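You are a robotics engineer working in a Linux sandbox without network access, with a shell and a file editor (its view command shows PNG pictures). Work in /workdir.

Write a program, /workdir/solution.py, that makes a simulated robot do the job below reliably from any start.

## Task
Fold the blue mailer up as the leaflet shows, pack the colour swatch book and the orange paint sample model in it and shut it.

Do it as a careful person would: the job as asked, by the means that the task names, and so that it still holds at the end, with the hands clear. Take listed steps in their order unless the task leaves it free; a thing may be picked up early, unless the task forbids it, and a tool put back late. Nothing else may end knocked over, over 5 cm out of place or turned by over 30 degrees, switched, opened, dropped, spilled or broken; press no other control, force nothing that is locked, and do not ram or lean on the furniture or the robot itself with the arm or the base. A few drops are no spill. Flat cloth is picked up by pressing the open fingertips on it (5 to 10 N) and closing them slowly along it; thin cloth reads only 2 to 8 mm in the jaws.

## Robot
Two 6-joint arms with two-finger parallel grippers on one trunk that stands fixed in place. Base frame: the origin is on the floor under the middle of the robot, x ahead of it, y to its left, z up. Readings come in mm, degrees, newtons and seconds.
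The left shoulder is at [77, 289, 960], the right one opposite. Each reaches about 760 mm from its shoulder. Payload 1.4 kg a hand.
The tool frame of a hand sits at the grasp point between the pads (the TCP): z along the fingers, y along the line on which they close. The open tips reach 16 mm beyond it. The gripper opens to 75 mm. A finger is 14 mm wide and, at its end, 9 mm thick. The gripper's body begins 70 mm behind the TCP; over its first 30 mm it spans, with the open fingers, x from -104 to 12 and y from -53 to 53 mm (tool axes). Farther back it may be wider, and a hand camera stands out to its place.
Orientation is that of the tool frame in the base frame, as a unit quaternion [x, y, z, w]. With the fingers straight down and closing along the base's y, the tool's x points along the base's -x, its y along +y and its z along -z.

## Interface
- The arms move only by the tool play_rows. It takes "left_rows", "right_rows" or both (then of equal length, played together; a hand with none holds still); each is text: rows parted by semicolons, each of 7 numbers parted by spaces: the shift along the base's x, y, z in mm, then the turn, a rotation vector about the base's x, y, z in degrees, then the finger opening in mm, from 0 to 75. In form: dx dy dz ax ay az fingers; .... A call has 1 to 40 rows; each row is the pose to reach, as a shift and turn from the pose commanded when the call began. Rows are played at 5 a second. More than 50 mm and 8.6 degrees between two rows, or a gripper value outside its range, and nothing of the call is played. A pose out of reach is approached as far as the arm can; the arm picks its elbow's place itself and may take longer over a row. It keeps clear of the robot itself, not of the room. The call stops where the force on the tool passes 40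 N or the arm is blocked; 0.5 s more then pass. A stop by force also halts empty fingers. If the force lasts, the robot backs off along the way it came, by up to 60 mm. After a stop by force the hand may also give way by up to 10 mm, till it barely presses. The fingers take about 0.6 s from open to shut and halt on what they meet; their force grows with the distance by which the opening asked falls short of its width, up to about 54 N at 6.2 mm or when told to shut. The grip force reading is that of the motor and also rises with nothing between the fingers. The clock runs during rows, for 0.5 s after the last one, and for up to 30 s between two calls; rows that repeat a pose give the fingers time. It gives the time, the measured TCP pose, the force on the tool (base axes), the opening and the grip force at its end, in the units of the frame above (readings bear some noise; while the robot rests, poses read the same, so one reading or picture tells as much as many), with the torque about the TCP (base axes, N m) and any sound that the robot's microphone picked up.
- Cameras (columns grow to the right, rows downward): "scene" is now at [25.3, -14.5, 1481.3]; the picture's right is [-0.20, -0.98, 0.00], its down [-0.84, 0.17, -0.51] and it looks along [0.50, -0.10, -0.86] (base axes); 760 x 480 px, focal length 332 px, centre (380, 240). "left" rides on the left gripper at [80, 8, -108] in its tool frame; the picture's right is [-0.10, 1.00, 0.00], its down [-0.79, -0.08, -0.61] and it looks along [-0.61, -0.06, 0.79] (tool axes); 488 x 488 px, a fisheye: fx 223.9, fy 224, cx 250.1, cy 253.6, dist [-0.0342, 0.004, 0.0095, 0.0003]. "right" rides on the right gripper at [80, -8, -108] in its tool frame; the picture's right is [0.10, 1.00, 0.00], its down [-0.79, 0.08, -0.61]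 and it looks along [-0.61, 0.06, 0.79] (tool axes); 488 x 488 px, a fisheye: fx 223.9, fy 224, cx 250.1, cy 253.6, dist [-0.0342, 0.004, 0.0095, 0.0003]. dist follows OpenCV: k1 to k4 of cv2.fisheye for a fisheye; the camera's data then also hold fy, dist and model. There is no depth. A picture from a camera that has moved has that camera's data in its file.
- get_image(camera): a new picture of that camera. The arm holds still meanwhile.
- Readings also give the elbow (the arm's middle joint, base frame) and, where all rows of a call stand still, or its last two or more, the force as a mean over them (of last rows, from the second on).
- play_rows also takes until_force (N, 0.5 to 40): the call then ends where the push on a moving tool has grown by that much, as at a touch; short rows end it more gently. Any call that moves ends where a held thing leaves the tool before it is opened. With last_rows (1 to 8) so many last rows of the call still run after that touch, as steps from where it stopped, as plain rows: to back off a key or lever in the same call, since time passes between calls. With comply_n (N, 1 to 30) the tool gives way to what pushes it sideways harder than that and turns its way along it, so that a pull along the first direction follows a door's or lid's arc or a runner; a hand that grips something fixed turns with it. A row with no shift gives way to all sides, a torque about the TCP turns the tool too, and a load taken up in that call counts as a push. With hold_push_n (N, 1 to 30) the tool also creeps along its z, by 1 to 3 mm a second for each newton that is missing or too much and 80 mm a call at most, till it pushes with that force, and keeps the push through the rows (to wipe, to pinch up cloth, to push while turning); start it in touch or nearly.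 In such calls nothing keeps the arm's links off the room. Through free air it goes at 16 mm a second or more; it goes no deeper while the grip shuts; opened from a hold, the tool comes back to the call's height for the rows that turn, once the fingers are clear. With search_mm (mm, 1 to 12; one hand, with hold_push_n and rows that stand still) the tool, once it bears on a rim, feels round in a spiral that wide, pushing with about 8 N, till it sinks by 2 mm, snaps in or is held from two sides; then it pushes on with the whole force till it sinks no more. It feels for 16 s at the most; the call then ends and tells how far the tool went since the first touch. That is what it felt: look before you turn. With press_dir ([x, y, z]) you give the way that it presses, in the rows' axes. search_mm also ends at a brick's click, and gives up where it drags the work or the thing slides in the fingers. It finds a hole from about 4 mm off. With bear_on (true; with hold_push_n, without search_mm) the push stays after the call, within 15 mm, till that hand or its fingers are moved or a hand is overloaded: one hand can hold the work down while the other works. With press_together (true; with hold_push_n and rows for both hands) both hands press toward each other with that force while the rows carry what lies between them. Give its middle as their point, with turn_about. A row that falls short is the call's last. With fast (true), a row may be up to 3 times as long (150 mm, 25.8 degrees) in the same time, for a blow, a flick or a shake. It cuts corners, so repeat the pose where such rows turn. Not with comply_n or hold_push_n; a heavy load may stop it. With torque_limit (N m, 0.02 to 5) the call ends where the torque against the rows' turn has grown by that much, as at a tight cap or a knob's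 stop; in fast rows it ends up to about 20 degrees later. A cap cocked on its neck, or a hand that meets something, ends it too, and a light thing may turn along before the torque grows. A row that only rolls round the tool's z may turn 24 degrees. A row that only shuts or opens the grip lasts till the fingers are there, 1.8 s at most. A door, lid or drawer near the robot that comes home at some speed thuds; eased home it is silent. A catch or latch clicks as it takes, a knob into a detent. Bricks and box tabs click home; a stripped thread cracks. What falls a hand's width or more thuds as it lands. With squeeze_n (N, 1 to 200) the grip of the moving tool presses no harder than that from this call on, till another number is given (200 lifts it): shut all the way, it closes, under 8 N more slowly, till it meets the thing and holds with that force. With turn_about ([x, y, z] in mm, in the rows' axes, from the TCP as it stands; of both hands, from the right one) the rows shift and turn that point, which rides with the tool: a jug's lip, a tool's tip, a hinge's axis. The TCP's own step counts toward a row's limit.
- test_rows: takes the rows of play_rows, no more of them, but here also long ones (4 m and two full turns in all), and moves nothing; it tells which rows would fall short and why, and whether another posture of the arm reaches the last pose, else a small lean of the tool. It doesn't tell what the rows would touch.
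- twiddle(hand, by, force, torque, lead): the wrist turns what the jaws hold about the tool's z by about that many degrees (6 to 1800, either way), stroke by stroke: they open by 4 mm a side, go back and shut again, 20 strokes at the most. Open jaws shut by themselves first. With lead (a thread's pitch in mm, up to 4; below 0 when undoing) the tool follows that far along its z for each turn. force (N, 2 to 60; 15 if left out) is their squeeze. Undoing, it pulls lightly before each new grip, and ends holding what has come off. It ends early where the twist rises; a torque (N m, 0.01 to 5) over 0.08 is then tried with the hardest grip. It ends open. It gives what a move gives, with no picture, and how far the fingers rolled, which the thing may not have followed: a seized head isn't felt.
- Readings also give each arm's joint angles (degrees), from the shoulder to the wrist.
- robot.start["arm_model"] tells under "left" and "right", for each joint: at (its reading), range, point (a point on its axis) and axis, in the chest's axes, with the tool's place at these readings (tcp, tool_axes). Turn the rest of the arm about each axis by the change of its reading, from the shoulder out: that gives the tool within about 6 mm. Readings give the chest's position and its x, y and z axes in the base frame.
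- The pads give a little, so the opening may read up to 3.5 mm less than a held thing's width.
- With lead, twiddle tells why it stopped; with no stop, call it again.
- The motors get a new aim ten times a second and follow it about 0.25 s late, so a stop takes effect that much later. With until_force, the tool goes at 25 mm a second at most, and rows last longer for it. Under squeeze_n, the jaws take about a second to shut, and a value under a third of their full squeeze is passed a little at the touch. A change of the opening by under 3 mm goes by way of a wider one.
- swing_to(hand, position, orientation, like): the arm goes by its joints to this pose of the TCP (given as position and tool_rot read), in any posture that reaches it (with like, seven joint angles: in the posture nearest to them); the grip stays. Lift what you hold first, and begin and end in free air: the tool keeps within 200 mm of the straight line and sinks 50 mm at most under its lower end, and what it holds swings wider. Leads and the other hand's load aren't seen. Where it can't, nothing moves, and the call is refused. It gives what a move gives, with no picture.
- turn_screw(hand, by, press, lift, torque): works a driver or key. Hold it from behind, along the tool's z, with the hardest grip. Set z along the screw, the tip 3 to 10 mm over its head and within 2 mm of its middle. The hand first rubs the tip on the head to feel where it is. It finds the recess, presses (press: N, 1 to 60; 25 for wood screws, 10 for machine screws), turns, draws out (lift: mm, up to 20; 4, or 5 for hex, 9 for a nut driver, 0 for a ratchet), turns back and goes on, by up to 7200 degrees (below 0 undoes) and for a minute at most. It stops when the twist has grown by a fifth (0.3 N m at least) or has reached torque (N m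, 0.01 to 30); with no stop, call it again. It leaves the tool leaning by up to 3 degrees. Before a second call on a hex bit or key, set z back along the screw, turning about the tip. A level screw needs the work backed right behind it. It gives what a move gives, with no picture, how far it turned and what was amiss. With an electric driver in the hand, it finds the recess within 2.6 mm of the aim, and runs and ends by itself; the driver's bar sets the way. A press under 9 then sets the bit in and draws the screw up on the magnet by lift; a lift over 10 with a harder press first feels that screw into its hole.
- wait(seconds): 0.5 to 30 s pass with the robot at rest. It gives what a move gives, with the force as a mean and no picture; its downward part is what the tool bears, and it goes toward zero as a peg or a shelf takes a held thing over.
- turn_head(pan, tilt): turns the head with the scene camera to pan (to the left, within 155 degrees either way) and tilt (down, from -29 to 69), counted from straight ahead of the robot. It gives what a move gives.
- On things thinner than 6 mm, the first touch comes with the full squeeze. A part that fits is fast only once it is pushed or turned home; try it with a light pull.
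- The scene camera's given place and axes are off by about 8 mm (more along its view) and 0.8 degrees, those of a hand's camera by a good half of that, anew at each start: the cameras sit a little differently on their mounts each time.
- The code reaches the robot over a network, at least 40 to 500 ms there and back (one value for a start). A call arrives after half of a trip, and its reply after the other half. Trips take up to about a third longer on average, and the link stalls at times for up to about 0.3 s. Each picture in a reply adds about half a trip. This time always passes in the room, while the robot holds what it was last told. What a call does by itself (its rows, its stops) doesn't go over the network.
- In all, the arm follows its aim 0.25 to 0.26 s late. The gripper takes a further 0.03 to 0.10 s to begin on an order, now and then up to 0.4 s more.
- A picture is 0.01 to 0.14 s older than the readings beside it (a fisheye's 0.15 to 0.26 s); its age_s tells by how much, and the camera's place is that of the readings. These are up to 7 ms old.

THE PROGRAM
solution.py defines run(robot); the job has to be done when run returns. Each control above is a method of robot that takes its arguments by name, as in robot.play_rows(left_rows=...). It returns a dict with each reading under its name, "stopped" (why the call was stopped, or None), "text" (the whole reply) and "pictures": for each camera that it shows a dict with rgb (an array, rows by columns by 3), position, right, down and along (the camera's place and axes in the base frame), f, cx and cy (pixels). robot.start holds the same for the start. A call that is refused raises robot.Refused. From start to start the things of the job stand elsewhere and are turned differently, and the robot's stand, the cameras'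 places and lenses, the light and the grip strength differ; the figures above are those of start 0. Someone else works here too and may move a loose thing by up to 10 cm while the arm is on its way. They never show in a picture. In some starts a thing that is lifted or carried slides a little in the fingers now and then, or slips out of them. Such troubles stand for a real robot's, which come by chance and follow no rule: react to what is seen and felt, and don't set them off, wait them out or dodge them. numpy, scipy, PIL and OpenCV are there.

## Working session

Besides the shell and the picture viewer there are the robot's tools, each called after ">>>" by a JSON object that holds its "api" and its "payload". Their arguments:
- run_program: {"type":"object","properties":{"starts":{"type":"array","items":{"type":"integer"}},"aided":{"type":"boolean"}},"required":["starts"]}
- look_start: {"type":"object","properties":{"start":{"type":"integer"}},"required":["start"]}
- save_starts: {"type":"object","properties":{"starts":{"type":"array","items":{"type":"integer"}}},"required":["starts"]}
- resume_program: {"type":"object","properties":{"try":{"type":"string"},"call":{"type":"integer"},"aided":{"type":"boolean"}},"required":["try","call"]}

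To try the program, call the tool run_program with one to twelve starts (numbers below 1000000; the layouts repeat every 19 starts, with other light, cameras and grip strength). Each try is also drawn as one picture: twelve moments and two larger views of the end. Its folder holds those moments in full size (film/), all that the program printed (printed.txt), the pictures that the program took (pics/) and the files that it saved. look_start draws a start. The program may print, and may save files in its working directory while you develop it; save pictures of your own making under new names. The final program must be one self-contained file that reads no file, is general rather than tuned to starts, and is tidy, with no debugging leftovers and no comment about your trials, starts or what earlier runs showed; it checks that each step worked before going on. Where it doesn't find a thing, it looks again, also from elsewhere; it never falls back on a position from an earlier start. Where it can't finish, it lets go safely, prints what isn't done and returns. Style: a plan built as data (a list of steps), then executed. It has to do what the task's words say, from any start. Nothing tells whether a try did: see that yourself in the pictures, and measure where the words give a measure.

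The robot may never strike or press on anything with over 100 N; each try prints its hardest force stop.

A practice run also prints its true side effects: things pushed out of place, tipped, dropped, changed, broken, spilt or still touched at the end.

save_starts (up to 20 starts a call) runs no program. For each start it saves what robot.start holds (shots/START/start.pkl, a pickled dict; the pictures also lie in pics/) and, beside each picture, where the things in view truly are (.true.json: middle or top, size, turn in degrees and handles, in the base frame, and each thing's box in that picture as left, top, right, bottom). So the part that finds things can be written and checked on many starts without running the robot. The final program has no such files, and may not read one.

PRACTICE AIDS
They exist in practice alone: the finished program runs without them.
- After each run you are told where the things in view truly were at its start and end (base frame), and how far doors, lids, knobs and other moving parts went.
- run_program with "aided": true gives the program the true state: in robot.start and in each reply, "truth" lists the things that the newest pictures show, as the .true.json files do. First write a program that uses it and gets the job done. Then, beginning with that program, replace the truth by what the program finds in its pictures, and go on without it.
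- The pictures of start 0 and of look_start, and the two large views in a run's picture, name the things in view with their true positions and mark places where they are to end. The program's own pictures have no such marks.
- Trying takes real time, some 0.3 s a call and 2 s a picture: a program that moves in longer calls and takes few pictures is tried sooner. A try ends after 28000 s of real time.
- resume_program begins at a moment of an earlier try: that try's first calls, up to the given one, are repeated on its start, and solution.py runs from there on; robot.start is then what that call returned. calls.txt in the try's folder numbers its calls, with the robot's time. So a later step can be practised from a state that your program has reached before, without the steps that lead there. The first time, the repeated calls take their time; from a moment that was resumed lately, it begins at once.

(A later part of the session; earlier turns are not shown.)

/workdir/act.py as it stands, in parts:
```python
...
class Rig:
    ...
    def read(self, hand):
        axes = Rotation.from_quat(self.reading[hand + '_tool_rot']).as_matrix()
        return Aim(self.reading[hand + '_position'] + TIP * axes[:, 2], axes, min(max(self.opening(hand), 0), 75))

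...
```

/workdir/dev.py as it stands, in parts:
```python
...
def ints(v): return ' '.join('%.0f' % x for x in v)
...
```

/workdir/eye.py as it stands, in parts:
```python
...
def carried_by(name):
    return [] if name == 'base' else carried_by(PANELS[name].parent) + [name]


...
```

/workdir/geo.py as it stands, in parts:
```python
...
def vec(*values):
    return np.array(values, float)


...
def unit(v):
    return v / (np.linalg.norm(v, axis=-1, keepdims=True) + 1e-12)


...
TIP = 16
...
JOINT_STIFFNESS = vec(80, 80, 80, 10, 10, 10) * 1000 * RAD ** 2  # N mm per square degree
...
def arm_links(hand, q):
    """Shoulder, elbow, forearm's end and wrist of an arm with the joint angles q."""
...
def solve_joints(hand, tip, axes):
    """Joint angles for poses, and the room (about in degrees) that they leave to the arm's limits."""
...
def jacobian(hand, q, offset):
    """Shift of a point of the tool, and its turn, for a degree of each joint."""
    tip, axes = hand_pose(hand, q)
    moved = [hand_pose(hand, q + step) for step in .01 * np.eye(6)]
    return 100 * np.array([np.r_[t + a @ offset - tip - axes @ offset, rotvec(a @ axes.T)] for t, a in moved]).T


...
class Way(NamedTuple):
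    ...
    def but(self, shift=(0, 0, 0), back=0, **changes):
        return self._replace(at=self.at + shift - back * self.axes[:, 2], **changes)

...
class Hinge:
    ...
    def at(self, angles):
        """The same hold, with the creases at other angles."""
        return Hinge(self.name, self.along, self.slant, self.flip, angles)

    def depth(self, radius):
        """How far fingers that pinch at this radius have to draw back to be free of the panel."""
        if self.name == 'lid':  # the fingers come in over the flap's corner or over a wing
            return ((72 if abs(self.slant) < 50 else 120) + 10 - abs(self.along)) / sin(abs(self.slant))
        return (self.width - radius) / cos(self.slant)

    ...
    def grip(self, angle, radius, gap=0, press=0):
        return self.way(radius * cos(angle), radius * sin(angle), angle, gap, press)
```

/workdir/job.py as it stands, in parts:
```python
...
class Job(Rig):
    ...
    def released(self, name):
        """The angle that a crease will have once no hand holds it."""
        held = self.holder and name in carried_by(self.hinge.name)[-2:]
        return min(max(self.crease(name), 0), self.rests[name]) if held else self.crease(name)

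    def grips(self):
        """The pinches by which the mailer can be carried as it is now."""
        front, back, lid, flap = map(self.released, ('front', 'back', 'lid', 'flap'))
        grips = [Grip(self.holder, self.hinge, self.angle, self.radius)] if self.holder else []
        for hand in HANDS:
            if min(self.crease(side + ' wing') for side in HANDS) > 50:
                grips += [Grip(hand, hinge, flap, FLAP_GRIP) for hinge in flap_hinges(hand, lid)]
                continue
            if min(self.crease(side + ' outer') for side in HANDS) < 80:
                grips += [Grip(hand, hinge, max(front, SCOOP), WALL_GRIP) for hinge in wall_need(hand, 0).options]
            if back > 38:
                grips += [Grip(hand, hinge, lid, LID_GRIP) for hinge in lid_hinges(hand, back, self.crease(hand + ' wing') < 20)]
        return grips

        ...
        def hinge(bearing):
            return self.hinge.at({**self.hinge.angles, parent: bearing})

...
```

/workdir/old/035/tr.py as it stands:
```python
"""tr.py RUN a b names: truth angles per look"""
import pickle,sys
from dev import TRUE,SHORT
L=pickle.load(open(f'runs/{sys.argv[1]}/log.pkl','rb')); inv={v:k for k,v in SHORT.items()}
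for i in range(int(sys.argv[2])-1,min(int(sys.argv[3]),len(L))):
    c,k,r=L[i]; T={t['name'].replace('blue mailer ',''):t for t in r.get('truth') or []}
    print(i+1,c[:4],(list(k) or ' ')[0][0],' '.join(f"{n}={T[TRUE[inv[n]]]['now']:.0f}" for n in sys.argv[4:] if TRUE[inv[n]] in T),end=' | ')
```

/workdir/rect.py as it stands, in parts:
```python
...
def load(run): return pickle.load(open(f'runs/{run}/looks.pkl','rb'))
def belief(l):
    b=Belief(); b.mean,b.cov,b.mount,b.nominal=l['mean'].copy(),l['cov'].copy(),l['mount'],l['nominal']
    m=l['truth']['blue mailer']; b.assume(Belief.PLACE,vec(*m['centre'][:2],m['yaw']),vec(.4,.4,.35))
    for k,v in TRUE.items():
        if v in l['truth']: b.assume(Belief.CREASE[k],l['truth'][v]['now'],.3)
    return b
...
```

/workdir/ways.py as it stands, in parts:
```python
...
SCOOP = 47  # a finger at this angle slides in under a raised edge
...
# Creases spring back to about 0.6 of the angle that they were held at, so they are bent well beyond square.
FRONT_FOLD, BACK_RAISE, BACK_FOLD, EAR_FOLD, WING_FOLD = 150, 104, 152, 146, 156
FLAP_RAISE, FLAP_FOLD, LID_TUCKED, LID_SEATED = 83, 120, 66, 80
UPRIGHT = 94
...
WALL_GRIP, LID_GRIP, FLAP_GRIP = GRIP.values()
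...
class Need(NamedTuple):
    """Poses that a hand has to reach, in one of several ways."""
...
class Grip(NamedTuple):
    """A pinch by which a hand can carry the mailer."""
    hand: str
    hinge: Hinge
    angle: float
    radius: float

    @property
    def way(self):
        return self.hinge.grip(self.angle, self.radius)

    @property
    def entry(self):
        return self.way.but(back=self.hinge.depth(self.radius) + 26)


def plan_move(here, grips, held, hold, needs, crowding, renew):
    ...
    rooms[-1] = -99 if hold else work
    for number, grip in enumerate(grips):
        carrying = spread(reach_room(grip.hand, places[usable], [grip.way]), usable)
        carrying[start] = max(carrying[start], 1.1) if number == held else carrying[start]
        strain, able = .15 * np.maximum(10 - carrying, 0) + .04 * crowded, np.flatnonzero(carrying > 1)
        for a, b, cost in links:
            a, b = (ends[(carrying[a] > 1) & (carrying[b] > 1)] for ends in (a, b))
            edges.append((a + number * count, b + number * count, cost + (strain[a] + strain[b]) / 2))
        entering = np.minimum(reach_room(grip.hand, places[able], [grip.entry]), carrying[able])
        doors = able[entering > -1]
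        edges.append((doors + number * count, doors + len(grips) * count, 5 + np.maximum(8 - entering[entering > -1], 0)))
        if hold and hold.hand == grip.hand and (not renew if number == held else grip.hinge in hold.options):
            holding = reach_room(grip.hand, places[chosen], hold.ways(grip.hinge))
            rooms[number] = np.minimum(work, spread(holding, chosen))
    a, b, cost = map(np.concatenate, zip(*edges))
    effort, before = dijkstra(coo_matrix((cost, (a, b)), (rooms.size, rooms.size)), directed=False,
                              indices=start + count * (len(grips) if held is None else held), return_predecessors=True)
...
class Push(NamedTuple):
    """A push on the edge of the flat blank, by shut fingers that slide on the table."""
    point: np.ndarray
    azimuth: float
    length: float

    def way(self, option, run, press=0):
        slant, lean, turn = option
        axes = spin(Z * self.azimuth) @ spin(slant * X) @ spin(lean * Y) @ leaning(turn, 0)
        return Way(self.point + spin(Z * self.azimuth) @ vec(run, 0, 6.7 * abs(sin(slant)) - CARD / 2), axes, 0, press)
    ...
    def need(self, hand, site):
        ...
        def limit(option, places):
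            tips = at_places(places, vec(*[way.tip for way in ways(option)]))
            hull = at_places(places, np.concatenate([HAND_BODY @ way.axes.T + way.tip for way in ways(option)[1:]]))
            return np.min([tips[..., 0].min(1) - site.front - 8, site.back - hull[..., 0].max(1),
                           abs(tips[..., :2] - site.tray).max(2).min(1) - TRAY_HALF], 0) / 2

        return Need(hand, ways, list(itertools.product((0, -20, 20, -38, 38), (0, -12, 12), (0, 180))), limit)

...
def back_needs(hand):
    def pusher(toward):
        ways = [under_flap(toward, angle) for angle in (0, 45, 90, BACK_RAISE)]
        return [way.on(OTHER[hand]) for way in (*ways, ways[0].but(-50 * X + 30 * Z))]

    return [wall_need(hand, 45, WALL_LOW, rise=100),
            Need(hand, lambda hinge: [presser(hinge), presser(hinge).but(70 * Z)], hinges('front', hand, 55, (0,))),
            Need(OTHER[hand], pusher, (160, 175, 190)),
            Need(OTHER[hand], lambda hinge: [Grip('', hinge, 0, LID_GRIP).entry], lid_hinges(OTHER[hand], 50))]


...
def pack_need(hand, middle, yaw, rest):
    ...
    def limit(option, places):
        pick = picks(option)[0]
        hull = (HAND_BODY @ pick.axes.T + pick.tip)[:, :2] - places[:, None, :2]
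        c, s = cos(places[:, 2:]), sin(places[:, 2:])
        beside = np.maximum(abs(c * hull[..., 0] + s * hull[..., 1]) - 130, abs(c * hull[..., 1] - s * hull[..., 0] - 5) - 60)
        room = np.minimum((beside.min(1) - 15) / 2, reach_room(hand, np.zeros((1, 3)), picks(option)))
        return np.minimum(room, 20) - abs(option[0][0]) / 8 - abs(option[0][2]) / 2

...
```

```bash
cd /workdir && export OMP_NUM_THREADS=1 OPENBLAS_NUM_THREADS=1; V=1 timeout 300 python3 dry.py 3 15 2>&1 | cut -c1-150; cat jq.py tr.py
```

```text
  station push Push(point=array([185., -47.,   0.]), azimuth=90, length=110) left (0, -12, 0) 21 -> [451.9 329.7 -53.1]
  station [451 329   6] 27 c0/30 [0]
  station [391 329 236] 20 c0/0 [0, None, 2]
  station [391 329 236] 20 c0/0 [0]
  station [ 391  329 -123] 32 c0/0 [None, 12]
  station [ 511  299 -123] 9 c0/0 [0]
  station [ 316  209 -103] 17 c1/1 [0]
  station [ 346  119 -103] 8 c48/48 [0, None, 9]
  station [ 346  119 -103] 8 c48/48 [np.int64(0)]
  station [ 346  119 -103] 8 c48/48 [np.int64(0)]
  station [331  59 246] 9 c6/48 [0, None, 12]
  station [ 331   59 -113] 9 c6/21 [0]
  station [316 -60 -83] 13 c28/28 [0, None, 4]
  station [346 -60 -73] 14 c47/47 [0]
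  station [361 194 -72] 13 c0/47 [0, None, 5]
  station [376 194  47] 16 c0/0 [0, None]
  station right (30, 0, 0) (30, 180, 6)
  station [376 194  47] 15 c0/0 [None]
  station left (15, 180, 0) (15, 180, 6)
  station [376 194 277] 15 c0/0 [None, 0]
  station [376 194 277] 15 c0/0 [0]
  station [346 179 -82] 13 c0/7 [0, None, 6]
  station [346 179 -82] 13 c0/7 [0]
  station [421 194 -32] 16 c0/1 [0, None, 1]
  station [420 194 -32] 16 c0/1 [0]
  nudged {'settle:197 pinch:295': 4, 'tight pick:531': -13, 'tight pack:588': -21, 'tight pinch:295': -3}
3 dry 403 calls 1019 s
  station push Push(point=array([  70., -112.,    0.]), azimuth=90, length=65) left (0, 0, 0) 10 -> [400.7 318.1 -41.3]
  station push Push(point=array([-185.,   47.,    0.]), azimuth=-90, length=110) left (-38, 0, 180) 14 -> [378.5 286.3 -19.7]
  station [378 301  40] 16 c10/31 [0]
  station [333 361 230] 7 c12/31 [0, None, 2]
  station [333 361 230] 7 c12/23 [0]
  station [ 348  361 -129] 31 c0/2 [None, 12]
  station [498 136 -99] 14 c38/38 [0, None, 2, None, np.int64(0)]
  station [ 483  331 -119] 3 c115/115 [0, None, 14]
  station [ 483  331 -119] 3 c115/115 [0]
  station [318 316 -89] 5 c30/63 [0]
  station [453 196 -79] 16 c11/30 [0, None, 10]
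  station [453 196 -79] 16 c11/11 [0]
  station [468 121 270] 9 c25/25 [0, None, 14]
  station [468 121 -89] 9 c25/25 [np.int64(0)]
  station [468  91 -79] 14 c1/23 [0, None, 6]
  station [453  76 -69] 15 c1/10 [0, None]
  station left (-8, 0, 0) (-8, 180, 6)
  station [453 121 -60] 15 c0/1 [None, 3, None]
  station [453 121 -59] 15 c0/1 [0, None]
  station left (-8, 0, -8) (-8, 180, 6)
  station [333 226 280] 17 c0/1 [None, 0]
  station [333 226 279] 17 c0/1 [0]
  station [303 226 -80] 7 c0/9 [0, None, 6]
  station [303 225 -80] 7 c0/9 [0]
  station [423 226 -30] 16 c0/4 [0, None, 1]
  station [423 226 -30] 15 c0/4 [0]
15 dry 421 calls 1056 s
import pickle,sys
from dev import *
run=sys.argv[1].replace('/','_start'); a,b=map(int,sys.argv[2:4]); L=pickle.load(open(f'runs/{run}/log.pkl','rb'))
for n,(c,k,r) in enumerate(L,1):
    if a<=n<=b:
        for h in HANDS:
            if h+'_rows' in k or k.get('hand')==h:
                ax=Rotation.from_quat(r[h+'_tool_rot']).as_matrix(); q,room=solve_joints(h,r[h+'_position']+TIP*ax[:,2],ax)
                print(n,h[0],ints(r[h+'_position']),'q',ints(r[h+'_joint angles']),'|',ints(q),'room %.0f'%room,'F',ints(r[h+'_force']),'z',np.round(ax[:,2],2).tolist(),'last',k.get(h+'_rows','').split(';')[-1],(r['stopped'] or '')[:90])
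"""tr.py RUN/START a b : the truth call by call"""
import pickle,sys
from dev import *
run=sys.argv[1].replace('/','_start'); a,b=map(int,sys.argv[2:4]); L=pickle.load(open(f'runs/{run}/log.pkl','rb')); T={}; said={}
M=pickle.load(open(f'runs/{run}/looks.pkl','rb'))
for n,(c,k,r) in enumerate(L,1):
    for t in r.get('truth') or []: T[t['name'].replace('blue mailer ','')]=t
    if a<=n<=b:
        m=T['blue mailer']; p=vec(*m['centre'][:2],m['yaw']); ang={s:T[v]['now'] for s,v in TRUE.items() if v in T}
        l=[l for l in M if l['n']<=n and 'post' in l][-1]; B=Belief(); B.mean=l['post']
        out=f'{n} {c[:4]} {ints(p)} t{m["tilt"]}'
        for h in HANDS:
            if h+'_rows' in k or k.get('hand')==h:
                ax=Rotation.from_quat(r[h+'_tool_rot']).as_matrix(); q=solve_joints(h,r[h+'_position']+TIP*ax[:,2],ax)[0]+B.offsets(h); tip,ax=hand_pose(h,q)
                out+=f' {h[0]}[{ints(out_of(place_frame(p),tip))}] op{r[h+"_opening"]:.0f} F[{ints(spin(-Z*p[2])@r[h+"_force"])}]'
        ch={s:v for s,v in ang.items() if abs(v-said.get(s,0))>2}; said.update(ch)
        print(out,'|',' '.join(f'{SHORT[s]}={v:.0f}' for s,v in ch.items()))
```

```bash
cd /workdir && export OMP_NUM_THREADS=1 OPENBLAS_NUM_THREADS=1; python3 jq.py 042/97 19 33 | cut -c1-230; python3 tr.py 042/97 28 33;  python3 jq.py 042/97 63 68| cut -c1-230; python3 tr.py 042/97 64 68; python3 - <<'E'
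import pickle
L=pickle.load(open('runs/042_start97/log.pkl','rb'))
print(L[32][1]); print(L[32][2]['text'][:700])
E
```

```text
20 l 347 8 785 q 37 30 0 121 -1 61 -29 | 37 30 121 -1 61 -29 room 50 F -1 1 1 z [0.06, -0.65, -0.76] last -0.09 -3.67 -31.65 -0.31 -0.25 -0.45 0.00 
21 l 345 9 772 q 37 32 0 122 -4 61 -29 | 37 32 122 -4 61 -29 room 49 F 0 0 1 z [0.06, -0.65, -0.76] last -1.84 0.78 -12.27 0.01 0.02 -0.20 0.00 
22 l 345 8 764 q 37 33 0 122 -6 61 -29 | 37 33 122 -6 61 -29 room 49 F -0 0 1 z [0.06, -0.65, -0.76] last 0.53 -0.66 -7.49 -0.12 -0.06 0.08 0.00 
23 l 399 37 759 q 27 42 0 106 12 52 -40 | 27 42 106 12 52 -40 room 50 F -4 -1 6 z [-0.04, -0.67, -0.74] last 74.35 46.03 -19.47 3.04 1.94 0.54 0.00 
24 l 407 38 809 q 28 33 0 108 14 57 -38 | 28 33 108 14 57 -38 room 53 F 0 -1 -0 z [0.05, -0.65, -0.76] last -11.71 -19.70 69.66 -2.87 -2.12 -0.51 0.00 
25 l 276 404 945 q -26 2 0 111 66 90 -3 | -26 2 111 66 89 -3 room 22 F 1 -0 0 z [0.03, 0.0, -1.0] last -131.56 368.15 132.95 26.16 35.46 92.65 0.00 
28 l 388 21 819 q 43 23 0 125 -9 92 -14 | 43 23 125 -9 92 -14 room 40 F -0 -0 0 z [0.51, -0.42, -0.75] last 111.50 -379.90 -129.10 0.84 -42.85 -74.82 0.00 
30 l 388 22 785 q 42 29 0 126 -16 92 -14 | 42 29 126 -16 92 -14 room 41 F -0 -0 1 z [0.51, -0.42, -0.75] last 1.23 -0.40 -32.98 -0.07 -0.00 0.15 0.00 
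31 l 387 22 774 q 43 31 0 128 -20 92 -14 | 43 31 127 -20 92 -14 room 40 F 1 -1 1 z [0.52, -0.42, -0.75] last -0.65 0.95 -11.44 0.02 -0.24 0.09 0.00 
32 l 385 24 764 q 43 32 0 128 -21 92 -14 | 43 32 128 -21 92 -14 room 39 F -2 -1 0 z [0.51, -0.41, -0.76] last 0.77 0.85 -8.52 0.27 0.26 0.04 0.00 
33 l 396 31 762 q 32 35 0 119 -8 68 -20 | 32 35 119 -8 68 -20 room 55 F -0 0 0 z [0.23, -0.59, -0.77] last 95.30 83.95 -25.00 2.51 4.43 0.23 0.00 stopped in row 14 (left hand): the force on the tool passed its limit at 40 N (the r
28 play 351 213 -58 t0 l[187 -70 61] op0 F[0 -0 0] | 
29 get_ 351 213 -58 t0 | 
30 play 351 213 -58 t0 l[186 -69 27] op0 F[0 -1 1] | 
31 play 351 213 -58 t0 l[185 -70 16] op0 F[1 0 1] | 
32 play 351 213 -58 t0 l[182 -70 5] op0 F[-0 -2 0] | 
33 play 352 214 -57 t0 l[181 -69 4] op0 F[-0 -0 0] | 
63 l 446 68 818 q 33 26 0 120 -7 93 -13 | 33 26 120 -7 93 -13 room 55 F 0 -0 0 z [0.58, -0.31, -0.75] last 171.65 -334.14 -129.78 4.39 -41.73 -65.22 0.00 
65 l 447 69 783 q 33 32 0 121 -14 93 -13 | 33 32 121 -14 93 -13 room 54 F 0 -0 2 z [0.58, -0.32, -0.75] last 2.27 -1.20 -32.64 -0.23 -0.21 -0.41 0.00 
66 l 447 68 774 q 33 34 0 121 -16 93 -14 | 33 34 121 -16 93 -14 room 54 F -0 -0 0 z [0.58, -0.32, -0.75] last 0.76 -0.31 -10.79 0.08 -0.10 -0.30 0.00 
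67 l 447 68 764 q 33 36 0 121 -18 93 -14 | 33 36 121 -18 93 -14 room 54 F -1 0 1 z [0.58, -0.31, -0.75] last 0.36 0.18 -9.26 -0.12 -0.00 -0.00 0.00 
68 l 456 76 761 q 23 39 0 112 -5 68 -19 | 23 39 112 -5 68 -19 room 56 F -3 1 3 z [0.32, -0.55, -0.77] last 79.61 100.17 -26.59 1.88 4.77 0.21 0.00 stopped in row 15 (left hand): the force on the tool passed its limit at 40 N (the 
64 get_ 379 248 -47 t0 | 
65 play 379 248 -47 t0 l[181 -72 26] op0 F[0 0 2] | 
66 play 379 248 -47 t0 l[181 -72 16] op0 F[0 -0 0] | 
67 play 379 248 -47 t0 l[181 -72 6] op0 F[-0 -0 1] | 
68 play 379 248 -47 t0 l[181 -67 5] op0 F[-3 -2 3] | 
{'left_rows': '-5.42 4.50 -7.20 1.02 1.28 -0.02 0.00;-10.84 9.00 -14.40 2.04 2.57 -0.04 0.00;-16.25 13.49 -21.62 3.06 3.85 -0.06 0.00;-16.25 13.49 -21.62 3.06 3.85 -0.06 0.00;-6.11 19.89 -21.93 3.01 3.90 -0.04 0.00;4.03 26.30 -22.23 2.96 3.96 -0.01 0.00;14.17 32.70 -22.54 2.91 4.01 0.02 0.00;24.31 39.11 -22.85 2.86 4.06 0.04 0.00;34.45 45.52 -23.16 2.81 4.12 0.07 0.00;44.59 51.92 -23.46 2.76 4.17 0.09 0.00;54.73 58.33 -23.77 2.71 4.22 0.12 0.00;64.87 64.73 -24.08 2.66 4.27 0.15 0.00;75.02 71.14 -24.39 2.61 4.33 0.17 0.00;85.16 77.54 -24.69 2.56 4.38 0.20 0.00;95.30 83.95 -25.00 2.51 4.43 0.23 0.00;95.30 83.95 -25.00 2.51 4.43 0.23 0.00;95.30 83.95 -25.00 2.51 4.43 0.23 0.00'}
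t: 78.1
left_position: [395.6, 31.3, 762.1]
left_tool_rot: [0.461, 0.821, -0.211, 0.261]
left_force: [-0.4, 0.1, 0.3]
left_torque: [-0.05, 0.05, 0.02]
left_opening: 0.1
left_finger_force: 0.1
left_joint angles: [32.3, 35.4, 0.0, 119.0, -7.8, 68.2, -19.7]
left_elbow: [206.8, 207.5, 1172.8]
right_position: [293.4, -402.6, 945.2]
right_tool_rot: [0.185, 0.982, -0.006, 0.045]
right_force: [0.5, -0.2, 0.7]
right_torque: [-0.01, -0.02, -0.02]
right_opening: 75.1
right_finger_force: 0.1
right_joint angles: [-23.7, 1.6, 0.0, 110.3, 63.0, 89.5, -2.4]
right_elbow: [85.9, -311.5, 1223.9]
left joints allow a turn about the tool's z of: [100.0, -140.0]
chest position: [0.0, 0.1, 960.1]
chest axes: [[1.0,
```

```bash
cd /workdir && set -f; ./lg 042 110 '== back wall ' | grep -v -E 'look (left|right|scene)' | cut -c1-140 | head -50; sed -n 1,254p geo.py | grep -n -E "^def |^class |^[A-Z_, ]+ =" 
```

```text
# 042_start110
162 == back wall err[-4 -8 y1] | 
166 pinch r[51 141 122] F[1 0 1] op2 err[-3 -8 y2] | 
TROUBLE ['set_back:424', 'settle:191', 'let_go:362']
back wall upright: a pose is out of the right arm's reach
168 BEFORE err[-8 -18 y2] z2 t1 | F=74 B=74 lid=4 lfe=-9 rfe=-13
174 AFTER err[-6 -7 y1] | F=74 B=52 lid=1 lfe=-9 rfe=-13 at 397 367 -125 site 186 602 301 1
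178 pinch r[53 139 121] F[3 0 1] op2 err[-6 -8 y2] | 
TROUBLE ['set_back:424', 'settle:191', 'let_go:362']
back wall upright: a pose is out of the right arm's reach
180 BEFORE err[-8 -18 y2] z2 t2 | F=74 B=73 lid=4 lfe=-9 rfe=-13
186 AFTER err[-6 -8 y1] | F=74 B=52 lid=1 lfe=-9 rfe=-13 at 390 384 -127 site 186 602 301 1
190 pinch r[55 140 120] F[2 0 0] op2 err[-5 -8 y2] | 
200 pinch l[-54 -57 26] F[1 0 0] op2 err[-2 -6 y1] | lfe=-3
208 pinch r[56 145 118] F[2 0 1] op2 err[5 -7 y2] | lfe=-9
TROUBLE ['set_back:425', 'swing_lid:343', 'bend:334']
back wall upright: the right arm fell short in row 18 (row 18: the arm would meet the robot's body; short by 7.0 mm and 3.0 degrees)
210 BEFORE err[-4 -15 y4] | F=77 B=138 lid=9 lfe=-9 rfe=-13 rbe=-3
217 AFTER err[-10 -7 y2] z4 t4 | F=77 B=71 lid=1 lfe=-8 rfe=-9 at 490 195 -114 site 186 602 301 1
218 == back wall upright err[-10 -7 y2] z4 t4 | 
222 pinch r[55 104 141] F[1 -1 1] op2 err[-9 -8 y1] z4 t3 | 
238 ear held l[-57 30 33] F[-1 -2 0] op0 err[-6 -8 y1] | B=74 lbe=148 rfe=-6
243 -- left back ear err[-8 4 y1] | lbe=87
244 == left back ear err[-10 1 y1] | 
252 pinch r[54 -58 26] F[0 0 0] op2 err[-6 1 y2] | B=70 rfe=-9
269 ear held l[-58 -21 31] F[-1 0 1] op0 err[-7 3 y1] | F=88 lfe=142
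273 -- left front ear err[-7 2 y1] | lfe=84
274 == left front ear err[-7 3 y1] | 
290 side up l[-89 -16 100] F[-1 -1 -1] op0 err[-7 2 y1] | F=92 B=66 lfe=90 lo=90 lt=5 li=4
292 -- left outer wall err[-6 2 y1] | lfe=87 lo=41 lt=1 li=1
293 == left outer wall err[-7 2 y1] | 
302 pinch r[54 110 133] F[0 1 0] op2 err[-10 2 y1] | F=88 lfe=84
306 upright l[-218 -18 34] F[1 -4 1] op0 err[-8 0 y2] | B=86 rbe=0
320 roll 90 l[-79 -13 61] F[0 -2 1] op65 err[-8 -1 y0] | lfe=89 lo=85 lt=94 li=10
326 roll 160 l[-79 -10 30] F[0 0 6] op18 err[-6 -1 y1] | lbe=91 lo=90 lt=84 li=80
327 closed l[-85 -11 26] F[0 1 14] op8 err[-6 0 y1] | lt=69 li=111
329 stroke l[-85 -25 3] F[1 2 11] op15 err[-7 -2 y1] | F=84 li=104
332 SOUND heard: click
332 stroke l[-87 -21 15] F[1 3 16] op10 err[-8 -2 y1] | B=88 lt=88 li=92
335 -- left inner wall err[-8 -1 y1] | 
336 == left inner wall err[-6 1 y1] | 
TROUBLE ['fold_ear:445', 'settle:191', 'let_go:367']
right back ear: a pose is out of the right arm's reach
341 BEFORE err[-8 11 y1] z13 t14 | F=84 B=88 lfe=89 lbe=89 lo=90 lt=88 li=92 rfe=-9
347 AFTER err[-6 2 y1] | F=84 B=88 lfe=89 lbe=89 lo=90 lt=88 li=92 rfe=-9 at 481 -59 -94 site 186 602 301 1
351 pinch l[-53 56 148] F[0 -1 0] op2 err[-7 1 y1] | 
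367 ear held r[56 25 31] F[2 -2 0] op0 err[-9 2 y1] | rbe=151
372 -- right back ear err[-10 6 y2] z2 t1 | rbe=89
373 == right back ear err[-7 4 y1] z2 t1 | 
392 ear held r[58 -24 31] F[1 0 1] op0 err[-8 4 y1] | rfe=143
16:X, Y, Z = np.eye(3)
17:RAD = np.pi / 180
20:def vec(*values):
24:def cos(degrees):
28:def sin(degrees):
32:def unit(v):
36:def wrap(degrees):
40:def spin(rotation_vector):
45:def rotvec(matrix):
49:def frame(axes, origin):
55:def into(matrix, points):
60:def out_of(matrix, points):
64:def steps(start, end, *sizes):
69:def inside(points, polygon):
76:def polygon_distance(points, polygon):
87:LEFT, RIGHT = HANDS = 'left', 'right'
88:SIGN = {LEFT: 1, RIGHT: -1}
89:OTHER = {LEFT: RIGHT, RIGHT: LEFT}
90:TIP = 16
91:DOWN = np.diag([-1., 1, -1])
92:WRIST = vec(-44, 0, -182.3)
93:UPPER_ARM, FOREARM, WRIST_LINK, ELBOW_BEND, MOTOR_RADIUS = 264, 252.24, 74, 13.77, 38
94:JOINT_RANGE = vec([-148, 173], [-88, 118], [2, 175], [-88, 88], [2, 178], [-118, 118])
95:JOINT_STIFFNESS = vec(80, 80, 80, 10, 10, 10) * 1000 * RAD ** 2  # N mm per square degree
96:STAND_FRONT, STAND_TOP = 155, 880
99:def arm_root(hand):
103:def arm_links(hand, q):
114:def wrist_motor(hand, q):
121:def hand_pose(hand, q):
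128:def solve_joints(hand, tip, axes):
158:def jacobian(hand, q, offset):
165:def lattice(spans, pitch):
169:def finger_points(gap, pitch=4):
179:HAND_PARTS = [lattice(part, 28) for part in (  # the gripper's body, the wrist and the camera
181:HAND_BODY = np.concatenate(HAND_PARTS)
184:def arm_parts(hand, q, gap):
193:def tool_axes(along, closing):
199:def leaning(toward, tilt, closing=None):
205:class Way(NamedTuple):
230:TABLE, CARD = 740, 2.5
233:def place_frame(place, height=TABLE + CARD / 2):
238:def at_places(places, points):
244:class Panel(NamedTuple):
```

```bash
cd /workdir && export OMP_NUM_THREADS=1 OPENBLAS_NUM_THREADS=1; sed -n 99,228p geo.py; cat > pu.py <<'E'
import pickle,glob,sys,re
from dev import *
for f in sorted(glob.glob('runs/04[012]_start*/log.pkl')):
    txt=open(f[:-3]+'txt').read()
    ns=[int(m) for m in re.findall(r'^(\d+) pushed',txt,re.M)]+[int(m) for m in re.findall(r'^(\d+) STOP.*\nTROUBLE.*slide',txt,re.M)]
    if not ns: continue
    L=pickle.load(open(f,'rb'))
    for n in sorted(ns):
        c,k,r=L[n-1]; h=[h for h in HANDS if h+'_rows' in k][0]; r0=L[n-2][2]
        rows=np.array([[float(x) for x in row.split()] for row in k[h+'_rows'].split(';')]); d=unit((rows[-1,:3]-rows[4,:3])*(1,1,0))
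        ax=Rotation.from_quat(r0[h+'_tool_rot']).as_matrix(); q=solve_joints(h,r0[h+'_position']+TIP*ax[:,2],ax)[0]; J=jacobian(h,q,0*X)[:3]; C=J/JOINT_STIFFNESS@J.T
        print(f[5:-8],n,h[0],'zd %.2f zz %.2f ratio %.2f'%(C[2]@d,C[2,2],C[2]@d/C[2,2]),'dd %.1f'%(d@C@d),'z.d %.2f zz %.2f'%(ax[:,2]@d,ax[2,2]),'F',ints(r[h+'_force']),'went %.0f of %.0f'%((vec(*r[h+'_position'])-r0[h+'_position'])@d,rows[-1,:3]@d),'STOP'*bool(r['stopped']))
E
timeout 300 python3 pu.py | sort -k9 -n
```

```text
def arm_root(hand):
    return vec(60, 300 * SIGN[hand], 960)


def arm_links(hand, q):
    """Shoulder, elbow, forearm's end and wrist of an arm with the joint angles q."""
    heading = -SIGN[hand] * q[..., 0]
    out = np.stack([cos(heading), sin(heading), 0 * heading], -1)
    points = [arm_root(hand) + 20 * out]
    for length, pitch in ((UPPER_ARM, q[..., 1]), (FOREARM, q[..., 1] + q[..., 2] - ELBOW_BEND),
                          (WRIST_LINK, q[..., 1:4].sum(-1))):
        points.append(points[-1] + length * (sin(pitch)[..., None] * out + cos(pitch)[..., None] * Z))
    return points


def wrist_motor(hand, q):
    """The middles of two balls that hold the motor which stands out from the wrist."""
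    heading, pitch = -SIGN[hand] * q[..., 0], q[..., 1:4].sum(-1) - 90
    ahead = np.stack([cos(heading) * sin(pitch), sin(heading) * sin(pitch), cos(pitch)], -1)
    return arm_links(hand, q)[-1][..., None, :] + vec(35, 70)[:, None] * ahead[..., None, :]


def hand_pose(hand, q):
    s = SIGN[hand]
    axes = Rotation.from_euler('ZYX', [-s * q[0], q[1:4].sum() - 180, s * (q[4] - 90)], degrees=True).as_matrix()
    axes = axes @ spin(Z * s * q[5]) @ DOWN
    return arm_links(hand, q)[-1] - axes @ WRIST, axes


def solve_joints(hand, tip, axes):
    """Joint angles for poses, and the room (about in degrees) that they leave to the arm's limits."""
    s, wrist = SIGN[hand], tip + axes @ WRIST
    reach = wrist - arm_root(hand)
    heading = np.arctan2(reach[..., 1], reach[..., 0])
    c, n, m = np.cos(heading)[..., None], np.sin(heading)[..., None], axes @ DOWN
    ahead, across = c * m[..., 0, :] + n * m[..., 1, :], c * m[..., 1, :] - n * m[..., 0, :]
    pitch = np.arctan2(ahead[..., 2], m[..., 2, 2]) + np.pi
    r = np.hypot(reach[..., 0], reach[..., 1]) - 20 - WRIST_LINK * np.sin(pitch)
    z = reach[..., 2] - WRIST_LINK * np.cos(pitch)
    stretch = (r * r + z * z - UPPER_ARM ** 2 - FOREARM ** 2) / (2 * UPPER_ARM * FOREARM)
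    bend = np.arccos(np.clip(stretch, -1, 1))
    shoulder = np.arctan2(r, z) - np.arctan2(FOREARM * np.sin(bend), UPPER_ARM + FOREARM * np.cos(bend))
    elbow = bend + ELBOW_BEND * RAD
    q = np.stack([-s * heading, shoulder, elbow, pitch - shoulder - elbow,
                  np.pi / 2 - s * np.arcsin(np.clip(across[..., 2], -1, 1)),
                  s * np.arctan2(across[..., 0], across[..., 1])], -1) / RAD
    room = np.minimum(q - JOINT_RANGE[:, 0], JOINT_RANGE[:, 1] - q).min(-1)
    room = np.minimum(room, .7 * (q[..., 2] - 32) - 200 * np.maximum(stretch - 1, 0))
    links, camera = arm_links(hand, q), tip + axes @ vec(80, 0, -136)
    upper, offset = unit(links[1] - links[0]), camera - links[0]
    offset = offset - upper * np.maximum((offset * upper).sum(-1, keepdims=True), 0)
    room = np.minimum(room, (np.linalg.norm(offset, axis=-1) - 74) / 2.5)
    room = np.minimum(room, (np.linalg.norm(tip + axes @ vec(-46, 0, -101) - arm_root(hand), axis=-1) - 150) / 2.5)
    for point, radius in ((wrist, 58), (links[2], 58), (camera, 40), (tip + axes @ vec(-90, 0, -101), 55)):
        gap = np.hypot(np.maximum(point[..., 0] - STAND_FRONT, 0), np.maximum(point[..., 2] - STAND_TOP, 0))
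        room = np.minimum(room, (gap - radius) / 2.5)
    return q, room


def jacobian(hand, q, offset):
    """Shift of a point of the tool, and its turn, for a degree of each joint."""
    tip, axes = hand_pose(hand, q)
    moved = [hand_pose(hand, q + step) for step in .01 * np.eye(6)]
    return 100 * np.array([np.r_[t + a @ offset - tip - axes @ offset, rotvec(a @ axes.T)] for t, a in moved]).T


def lattice(spans, pitch):
    return vec(*itertools.product(*[np.linspace(a, b, int(np.ceil(abs(b - a) / pitch)) + 1) for a, b in spans]))


def finger_points(gap, pitch=4):
    """Points of both fingers, in the tool's axes from between the tips."""
    slices = []
    for side, back in itertools.product((1, -1), np.arange(0, 86, pitch)):
        thickness = np.interp(back, [0, 27, 58, 86], [2.5, 7.3, 20, 16])
        width = np.interp(back, [0, 56, 86], [6.6, 45, 60])
        slices.append(lattice([(-width, 6.9), (side * gap / 2, side * (gap / 2 + thickness)), (-back, -back)], pitch))
    return np.concatenate(slices)


HAND_PARTS = [lattice(part, 28) for part in (  # the gripper's body, the wrist and the camera
    [(-104, 12), (-53, 53), (-86, -116)], [(-80, -8), (-36, 36), (-116, -220)], [(12, 104), (-22, 22), (-110, -150)])]
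HAND_BODY = np.concatenate(HAND_PARTS)


def arm_parts(hand, q, gap):
    """The parts of an arm from the fingers up, each as points whose hull holds it."""
    (tip, axes), links, ball = hand_pose(hand, q), arm_links(hand, q), 60 * unit(lattice([(-1, 1)] * 3, 1))
    fingers = finger_points(gap, 12)
    parts = [fingers[side * fingers[:, 1] >= 0] for side in (1, -1)] + HAND_PARTS
    motor = np.concatenate([middle + ball * MOTOR_RADIUS / 60 for middle in wrist_motor(hand, q)])
    return [part @ axes.T + tip for part in parts] + [np.r_[a + ball, b + ball] for a, b in zip(links, links[1:])] + [motor]


def tool_axes(along, closing):
    along = unit(along)
    closing = unit(closing - along * (along @ closing))
    return np.c_[np.cross(closing, along), closing, along]


def leaning(toward, tilt, closing=None):
    """Fingers down, the hand leaning toward an azimuth; closing is the azimuth of its y axis when upright."""
    closing = toward if closing is None else closing
    return spin(tilt * vec(-sin(toward), cos(toward), 0)) @ spin(Z * (closing - 90)) @ DOWN


class Way(NamedTuple):
    """A pose of a hand, as a rule in the mailer's frame."""
    at: np.ndarray
    axes: np.ndarray
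    gap: float = 0    # the opening of the fingers
    press: float = 0  # the force with which it bears down
    pad: int = 0      # 0: `at` lies between the fingertips; +1 or -1: at the tip on that side of the tool's y

    def but(self, shift=(0, 0, 0), back=0, **changes):
        return self._replace(at=self.at + shift - back * self.axes[:, 2], **changes)

    @property
    def tip(self):
        return self.at - self.axes[:, 1] * self.pad * self.gap / 2

    def on(self, side):
        """The pose, worked out for the mailer's left side, for either side."""
        flip = vec(SIGN[side], 1, 1)
        return self._replace(at=self.at * flip, axes=self.axes * flip[:, None] * vec(1, SIGN[side], 1),
                             pad=self.pad * SIGN[side])


# ---------------------------------------------------------------- the mailer
# Its frame lies in the middle of the base: x to the right, y toward the lid, z up from the card's middle plane.
041_start98 22 l zd -2.03 zz 2.50 ratio -0.81 dd 9.5 z.d 0.02 zz -0.94 F 3 0 2 went 117 of 142 
042_start98 22 l zd -2.02 zz 2.50 ratio -0.81 dd 9.5 z.d 0.02 zz -0.94 F 3 1 2 went 119 of 143 
042_start110 63 l zd -1.77 zz 2.71 ratio -0.65 dd 8.8 z.d 0.02 zz -1.00 F 3 -1 3 went 34 of 62 
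041_start109 32 l zd -3.30 zz 7.66 ratio -0.43 dd 7.9 z.d -0.24 zz -0.76 F 4 -3 2 went 34 of 67 
041_start106 23 l zd -3.13 zz 8.15 ratio -0.38 dd 8.3 z.d -0.19 zz -0.77 F 3 1 4 went 123 of 145 
041_start108 22 l zd -0.90 zz 2.53 ratio -0.35 dd 4.6 z.d -0.21 zz -0.91 F -2 1 5 went 118 of 138 
042_start97 58 l zd -0.42 zz 1.73 ratio -0.24 dd 5.1 z.d -0.20 zz -0.98 F -3 -2 4 went 38 of 58 
041_start110 43 l zd -0.06 zz 3.36 ratio -0.02 dd 5.2 z.d -0.01 zz -0.77 F 4 4 12 went 34 of 54 
042_start110 43 l zd -0.07 zz 3.38 ratio -0.02 dd 5.2 z.d -0.01 zz -0.77 F 2 4 10 went 33 of 54 
041_start97 43 l zd 1.09 zz 5.50 ratio 0.20 dd 6.2 z.d 0.21 zz -0.76 F -9 -7 9 went 64 of 128 
041_start110 63 l zd 1.07 zz 5.11 ratio 0.21 dd 6.1 z.d 0.21 zz -0.78 F -10 -7 13 went 24 of 83 
042_start97 108 l zd 1.19 zz 5.74 ratio 0.21 dd 6.3 z.d 0.21 zz -0.75 F -8 -5 10 went 36 of 84 
041_start110 53 l zd 1.23 zz 4.92 ratio 0.25 dd 6.0 z.d 0.20 zz -0.78 F -10 -7 13 went 20 of 82 
042_start110 53 l zd 1.23 zz 5.03 ratio 0.25 dd 6.0 z.d 0.20 zz -0.78 F -10 -4 14 went 8 of 49 
041_start97 33 l zd 1.49 zz 5.21 ratio 0.29 dd 6.0 z.d 0.21 zz -0.76 F -12 -3 15 went 58 of 127 
042_start97 98 l zd 1.69 zz 5.42 ratio 0.31 dd 6.1 z.d 0.22 zz -0.75 F -11 -5 14 went 60 of 126 
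041_start97 23 l zd 1.22 zz 3.77 ratio 0.32 dd 6.9 z.d -0.19 zz -0.76 F -5 -1 6 went 102 of 131 
042_start111 43 l zd 1.79 zz 5.58 ratio 0.32 dd 7.5 z.d -0.01 zz -0.78 F -6 -0 6 went 91 of 126 
042_start113 23 l zd 2.40 zz 7.54 ratio 0.32 dd 7.3 z.d 0.26 zz -0.71 F -12 0 12 went 61 of 127 
042_start97 68 l zd 1.70 zz 5.31 ratio 0.32 dd 6.1 z.d 0.21 zz -0.75 F -3 1 3 went 12 of 126 STOP
041_start110 33 l zd 1.63 zz 5.01 ratio 0.33 dd 6.1 z.d 0.20 zz -0.77 F -13 -6 17 went 12 of 81 
041_start111 43 l zd 1.84 zz 5.56 ratio 0.33 dd 7.5 z.d 0.00 zz -0.78 F -8 -2 7 went 78 of 126 
042_start110 33 l zd 1.66 zz 4.96 ratio 0.33 dd 6.1 z.d 0.20 zz -0.77 F -14 -6 18 went 12 of 81 
042_start110 73 l zd 1.53 zz 4.63 ratio 0.33 dd 5.8 z.d 0.20 zz -0.78 F -14 -9 15 went 30 of 124 
042_start97 23 l zd 1.26 zz 3.80 ratio 0.33 dd 6.9 z.d -0.19 zz -0.76 F -4 -1 6 went 61 of 86 
042_start97 83 l zd 1.77 zz 5.28 ratio 0.33 dd 6.1 z.d 0.22 zz -0.76 F 0 -0 2 went 20 of 125 STOP
042_start97 48 l zd 1.63 zz 4.74 ratio 0.34 dd 6.5 z.d 0.01 zz -0.77 F -7 -3 8 went 34 of 83 
042_start97 33 l zd 1.71 zz 4.95 ratio 0.35 dd 5.9 z.d 0.21 zz -0.76 F -0 0 0 went 13 of 125 STOP
041_start110 23 l zd 1.60 zz 4.32 ratio 0.37 dd 6.6 z.d -0.00 zz -0.80 F -7 -4 9 went 21 of 82 
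042_start110 23 l zd 1.62 zz 4.42 ratio 0.37 dd 6.6 z.d -0.00 zz -0.79 F -8 -5 10 went 21 of 82 
042_start110 83 l zd 0.69 zz 1.86 ratio 0.37 dd 4.8 z.d 0.21 zz -0.98 F -4 -8 7 went 48 of 86 
041_start111 23 r zd 0.90 zz 2.21 ratio 0.41 dd 5.1 z.d 0.18 zz -0.98 F 0 -8 7 went 15 of 51 
041_start111 33 l zd 1.46 zz 3.56 ratio 0.41 dd 7.2 z.d -0.01 zz -0.93 F -8 -1 6 went 78 of 128 
042_start111 23 r zd 0.90 zz 2.22 ratio 0.41 dd 5.2 z.d 0.18 zz -0.98 F 1 -7 7 went 14 of 51 
042_start111 33 l zd 1.47 zz 3.63 ratio 0.41 dd 7.2 z.d -0.01 zz -0.93 F -8 0 7 went 78 of 128 
041_start98 32 l zd 1.35 zz 3.10 ratio 0.43 dd 6.7 z.d -0.01 zz -0.95 F -8 -4 7 went 67 of 127 
042_start98 32 l zd 1.36 zz 3.13 ratio 0.43 dd 6.8 z.d -0.00 zz -0.94 F -7 -5 8 went 70 of 127 
041_start109 42 l zd 3.18 zz 5.25 ratio 0.61 dd 7.0 z.d 0.21 zz -0.74 F -17 -4 19 went 16 of 122 
042_start109 32 l zd 3.39 zz 5.30 ratio 0.64 dd 7.2 z.d 0.21 zz -0.74 F -17 -3 18 went 17 of 122 
041_start109 22 l zd 2.79 zz 3.56 ratio 0.78 dd 6.9 z.d 0.20 zz -0.91 F -13 -4 15 went 11 of 80 
042_start109 22 l zd 2.83 zz 3.61 ratio 0.78 dd 6.9 z.d 0.20 zz -0.90 F -13 -4 15 went 10 of 80 
```

```bash
cd /workdir && export OMP_NUM_THREADS=1 OPENBLAS_NUM_THREADS=1; python3 jq.py 042/110 336 344 | cut -c1-200; python3 tr.py 042/110 336 344; python3 jq.py 042/110 166 170 | cut -c1-200; python3 jq.py 042/110 208 211 | cut -c1-200; grep -n "class Hinge" -A38 geo.py; sed -n 360,368p job.py
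```

```text
338 l 270 402 949 q -26 3 0 109 69 89 0 | -26 3 109 69 89 0 room 19 F 0 -0 1 z [-0.01, -0.02, -1.0] last -189.90 373.45 104.94 -5.69 28.66 32.06 30.00 
339 r 517 -129 896 q 3 36 0 98 10 19 -57 | 3 36 98 10 19 -57 room 17 F -1 1 -0 z [0.13, 0.96, -0.26] last 22.61 5.58 27.17 3.54 -4.34 1.91 0.00 
340 r 575 -132 882 q 2 67 0 43 59 15 -59 | 2 66 44 58 15 -59 room 8 F -4 2 -1 z [0.02, 0.97, -0.26] last 58.72 -5.34 -13.89 2.14 22.16 0.69 0.00 
341 r 571 -130 879 q 2 65 0 46 57 15 -59 | 2 65 46 57 15 -59 room 10 F 2 -1 -0 z [0.01, 0.97, -0.26] last -5.34 3.06 -0.08 -0.01 0.00 0.47 30.00 
343 r 570 -130 879 q 2 65 0 47 57 15 -58 | 2 65 47 57 15 -58 room 10 F -2 -0 -0 z [0.01, 0.97, -0.26] last -0.70 -0.45 -2.42 -0.22 0.16 -0.27 75.00 
344 r 567 -204 906 q -6 68 0 35 81 16 -75 | -6 67 36 80 16 -75 room 3 F 3 -2 -2 z [0.08, 0.96, -0.27] last -2.97 -76.85 30.60 -1.21 -1.57 -4.00 75.00 
336 get_ 465 -58 -97 t0 | F=84 B=88 lid=3 lfe=89 lbe=89 lo=90 lt=88 li=92 rfe=-9
337 wait 465 -58 -97 t0 | 
338 play 465 -58 -97 t0 l[-433 -248 189] op30 F[0 0 1] | 
339 play 479 -57 -97 t2 r[65 47 147] op2 F[-1 -1 -0] | 
340 play 484 -56 -96 t19 r[66 96 137] op2 F[-1 -5 -1] | lid=-0
341 play 483 -56 -96 t14 r[64 93 134] op30 F[1 2 -0] | 
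342 get_ 483 -56 -96 t14 | 
343 play 481 -56 -96 t8 r[65 95 134] op75 F[0 -2 -0] | 
344 play 481 -59 -94 t0 r[138 93 163] op75 F[2 3 -2] | 
166 r 391 230 890 q 53 46 0 96 -35 80 37 | 53 46 96 -35 81 37 room 36 F -0 -1 1 z [0.44, 0.86, -0.28] last 72.76 65.45 -38.93 0.47 0.88 -0.56 0.00 
167 r 343 276 922 q 66 44 0 84 -17 102 19 | 66 44 84 -17 102 19 room 19 F -1 -3 1 z [0.57, 0.74, -0.35] last -47.14 45.95 27.31 -17.70 -18.59 -1.84 0.00 
168 r 465 274 919 q 50 63 0 48 2 70 3 | 50 63 48 2 70 3 room 11 F -2 -2 0 z [0.3, 0.88, -0.37] last 129.23 -3.07 0.44 -1.32 -2.27 19.68 0.00 
170 r 465 274 917 q 50 63 0 48 2 70 3 | 50 63 48 2 70 3 room 11 F 1 1 -0 z [0.3, 0.88, -0.37] last -4.73 1.60 4.37 0.28 0.66 0.04 30.00 
208 r 501 200 881 q 41 59 0 81 -42 69 36 | 41 59 81 -42 69 37 room 35 F -2 -2 1 z [0.46, 0.88, -0.13] last 82.68 71.70 -20.93 -0.28 -0.01 0.11 0.00 
209 r 559 203 882 q 38 69 0 59 -30 66 36 | 38 69 59 -29 66 36 room 19 F -2 -1 0 z [0.46, 0.88, -0.14] last 59.49 0.03 0.01 -0.21 -0.17 0.02 0.00 
210 r 382 340 854 q 72 80 0 48 -31 120 -49 | 72 80 48 -31 120 -49 room 3 F -4 -8 7 z [0.74, 0.67, -0.09] last -185.87 127.23 -90.46 -58.92 -71.97 4.29 0.00 
311:class Hinge:
312-    """Poses of a hand that points at a crease, with its fingers closing across the card."""
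313-
314-    def __init__(self, name, along, slant=0, flip=1, angles=None):
315-        panel = PANELS[name]
316-        parent = panel_frames(angles or {})[panel.parent] if panel.parent != 'base' else np.eye(4)
317-        line = np.abs(np.cross(panel.outward, Z))
318-        self.name, self.along, self.slant, self.flip, self.angles = name, along, slant, flip, angles or {}
319-        self.origin = into(parent, panel.crease + along * line)
320-        self.out, self.up, self.line = (parent[:3, :3] @ v for v in (panel.outward, Z, line))
321-        self.width = np.sort((panel.outline - panel.crease[:2]) @ panel.outward[:2])[-4 if 'inner' in name else -1]
322-        self.corner = 6.7 * abs(sin(slant))  # how far the corner of a slanted fingertip leads its middle
323-
324-    def __eq__(self, other):
325-        return all(getattr(self, key) == getattr(other, key) for key in ('name', 'along', 'slant', 'flip'))
326-
327-    def at(self, angles):
328-        """The same hold, with the creases at other angles."""
329-        return Hinge(self.name, self.along, self.slant, self.flip, angles)
330-
331-    def depth(self, radius):
332-        """How far fingers that pinch at this radius have to draw back to be free of the panel."""
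333-        if self.name == 'lid':  # the fingers come in over the flap's corner or over a wing
334-            return ((72 if abs(self.slant) < 50 else 120) + 10 - abs(self.along)) / sin(abs(self.slant))
335-        return (self.width - radius) / cos(self.slant)
336-
337-    def way(self, out, up, angle, gap, press=0, pad=0):
338-        """pad +1 places the finger on the side of the panel's inner face, -1 the other one."""
339-        radial, normal = cos(angle) * self.out + sin(angle) * self.up, cos(angle) * self.up - sin(angle) * self.out
340-        axes = tool_axes(-cos(self.slant) * radial - sin(self.slant) * self.line, self.flip * normal)
341-        return Way(self.origin + out * self.out + up * self.up, axes, gap, press, self.flip * pad)
342-
343-    def grip(self, angle, radius, gap=0, press=0):
344-        return self.way(radius * cos(angle), radius * sin(angle), angle, gap, press)
        name = self.hinge.name
        angle = angle or max(self.released(name), SCOOP * (name == 'front'))
        self.bend(angle, under=self.released('back') if name == 'lid' else None)
        self.track()
        hand, hinge, radius = self.holder, self.hinge, self.radius
        self.go(hand, *[hinge.grip(angle, radius, gap) for gap in (8, 22, 30, 30)])
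        self.holder = None
        self.go(hand, hinge.grip(angle, radius, 30).but(back=hinge.depth(radius) + 24))
        self.expect(name, angle, 8)
```

```bash
cd /workdir && export OMP_NUM_THREADS=1 OPENBLAS_NUM_THREADS=1; cat ed.py; cat > e1.py <<'E'
from ed import *
import re
def S(f,a,b,n=1):
    t=open(f).read(); assert t.count(a)>=1,(f,a); assert n==0 or t.count(a)==n,(f,a,t.count(a)); open(f,'w').write(t.replace(a,b))
S('geo.py',"""    for point, radius in ((wrist, 58), (links[2], 58), (camera, 40),""","""    room = np.minimum(room, (np.hypot(links[1][..., 0], links[1][..., 1]) - 152) / 2.5)
    for point, radius in ((wrist, 58), (links[2], 58), (camera, 40),""")
S('ways.py',"""                           abs(tips[..., :2] - site.tray).max(2).min(1) - TRAY_HALF], 0) / 2

        return Need(hand, ways, list(itertools.product((0, -20, 20, -38, 38), (0, -12, 12), (0, 180))), limit)""",
"""                           abs(tips[..., :2] - site.tray).max(2).min(1) - TRAY_HALF,
                           np.full(len(places), 26 - abs(option[0]) / 6 - abs(option[1] - 15) / 1.5)], 0) / 2

        return Need(hand, ways, list(itertools.product((0, -20, 20, -38, 38), (0, 12, 22), (0, 180))), limit)""")
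S('ways.py','''    """A push on the edge of the flat blank, by shut fingers that slide on the table."""''','''    """A push on the edge of the flat blank, by shut fingers that slide on the table, trailing so as not to jam."""''')
S('ways.py',"""        return np.minimum(room, 20) - abs(option[0][0]) / 8""","""        room = np.minimum(room, -40 * s[:, 0])  # the lid has to stand on the far side
        return np.minimum(room, 20) - abs(option[0][0]) / 8""")
S('ways.py',"""    radius: float

    @property
    def way(self):
        return self.hinge.grip(self.angle, self.radius)

    @property
    def entry(self):
        return self.way.but(back=self.hinge.depth(self.radius) + 26)
""","""    radius: float
    tight: Way = None  # the pose that it has now, if it holds the card bent

    @property
    def way(self):
        return self.tight or self.hinge.grip(self.angle, self.radius)

    @property
    def entry(self):
        return [self.hinge.grip(self.angle, self.radius).but(back=back) for back in (0, self.hinge.depth(self.radius) + 26)]
""")
S('ways.py',"places[able], [grip.entry])","places[able], grip.entry)")
S('ways.py',"lambda hinge: [Grip('', hinge, 0, LID_GRIP).entry]","lambda hinge: Grip('', hinge, 0, LID_GRIP).entry")
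S('job.py',"""        held = self.holder and name in carried_by(self.hinge.name)[-2:]
""","""        held = self.holder and name in carried_by(self.hinge.name)[-2:] and name not in self.belief.locked
""")
S('job.py',"""        grips = [Grip(self.holder, self.hinge, self.angle, self.radius)] if self.holder else []
""","""        grips = []
        if self.holder:
            angle = max(self.released(self.hinge.name), SCOOP * (self.hinge.name == 'front'))
            grips.append(Grip(self.holder, self.hinge.at({'back': back, 'lid': lid}), angle, self.radius, self.held_way))
""")
S('ways.py',"150, 104, 152, 146, 156","150, 104, 152, 146, 152")
S('ways.py',"83, 120, 66, 80","83, 114, 66, 80")
E
python3 e1.py; cat > q2.py <<'E'
import pickle,glob
from dev import *
out=[]
for f in glob.glob('runs/04[012]_start*/log.pkl'):
    for n,(c,k,r) in enumerate(pickle.load(open(f,'rb')),1):
        for h in HANDS:
            if h+'_rows' in k:
                q=np.delete(r[h+'_joint angles'],2); e=arm_links(h,q)[1]; out.append((round(np.hypot(*e[:2])),f[5:-8],n,ints(e),'body' in r['text']))
print(sorted(out)[:8])
E
timeout 300 python3 q2.py
```

```text
def sub(f,*pairs):
    s=open(f).read()
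    for a,b in pairs:
        assert s.count(a)==1,(f,s.count(a),a[:60]); s=s.replace(a,b)
    open(f,'w').write(s)
def cut(f,a,b,new):
    s=open(f).read(); i=s.index(a); j=s.index(b,i) if b else len(s); open(f,'w').write(s[:i]+new+s[j:])
[(132, '042_start110', 214, '111 -71 1114', False), (139, '041_start103', 99, '133 -39 1042', False), (139, '042_start103', 97, '135 -34 1024', False), (143, '040_start103', 97, '137 -41 1043', False), (149, '042_start110', 210, '145 -33 1007', True), (149, '042_start110', 213, '145 -34 1008', False), (152, '040_start98', 163, '148 -34 1003', False), (154, '042_start97', 194, '134 -76 1112', False)]
```

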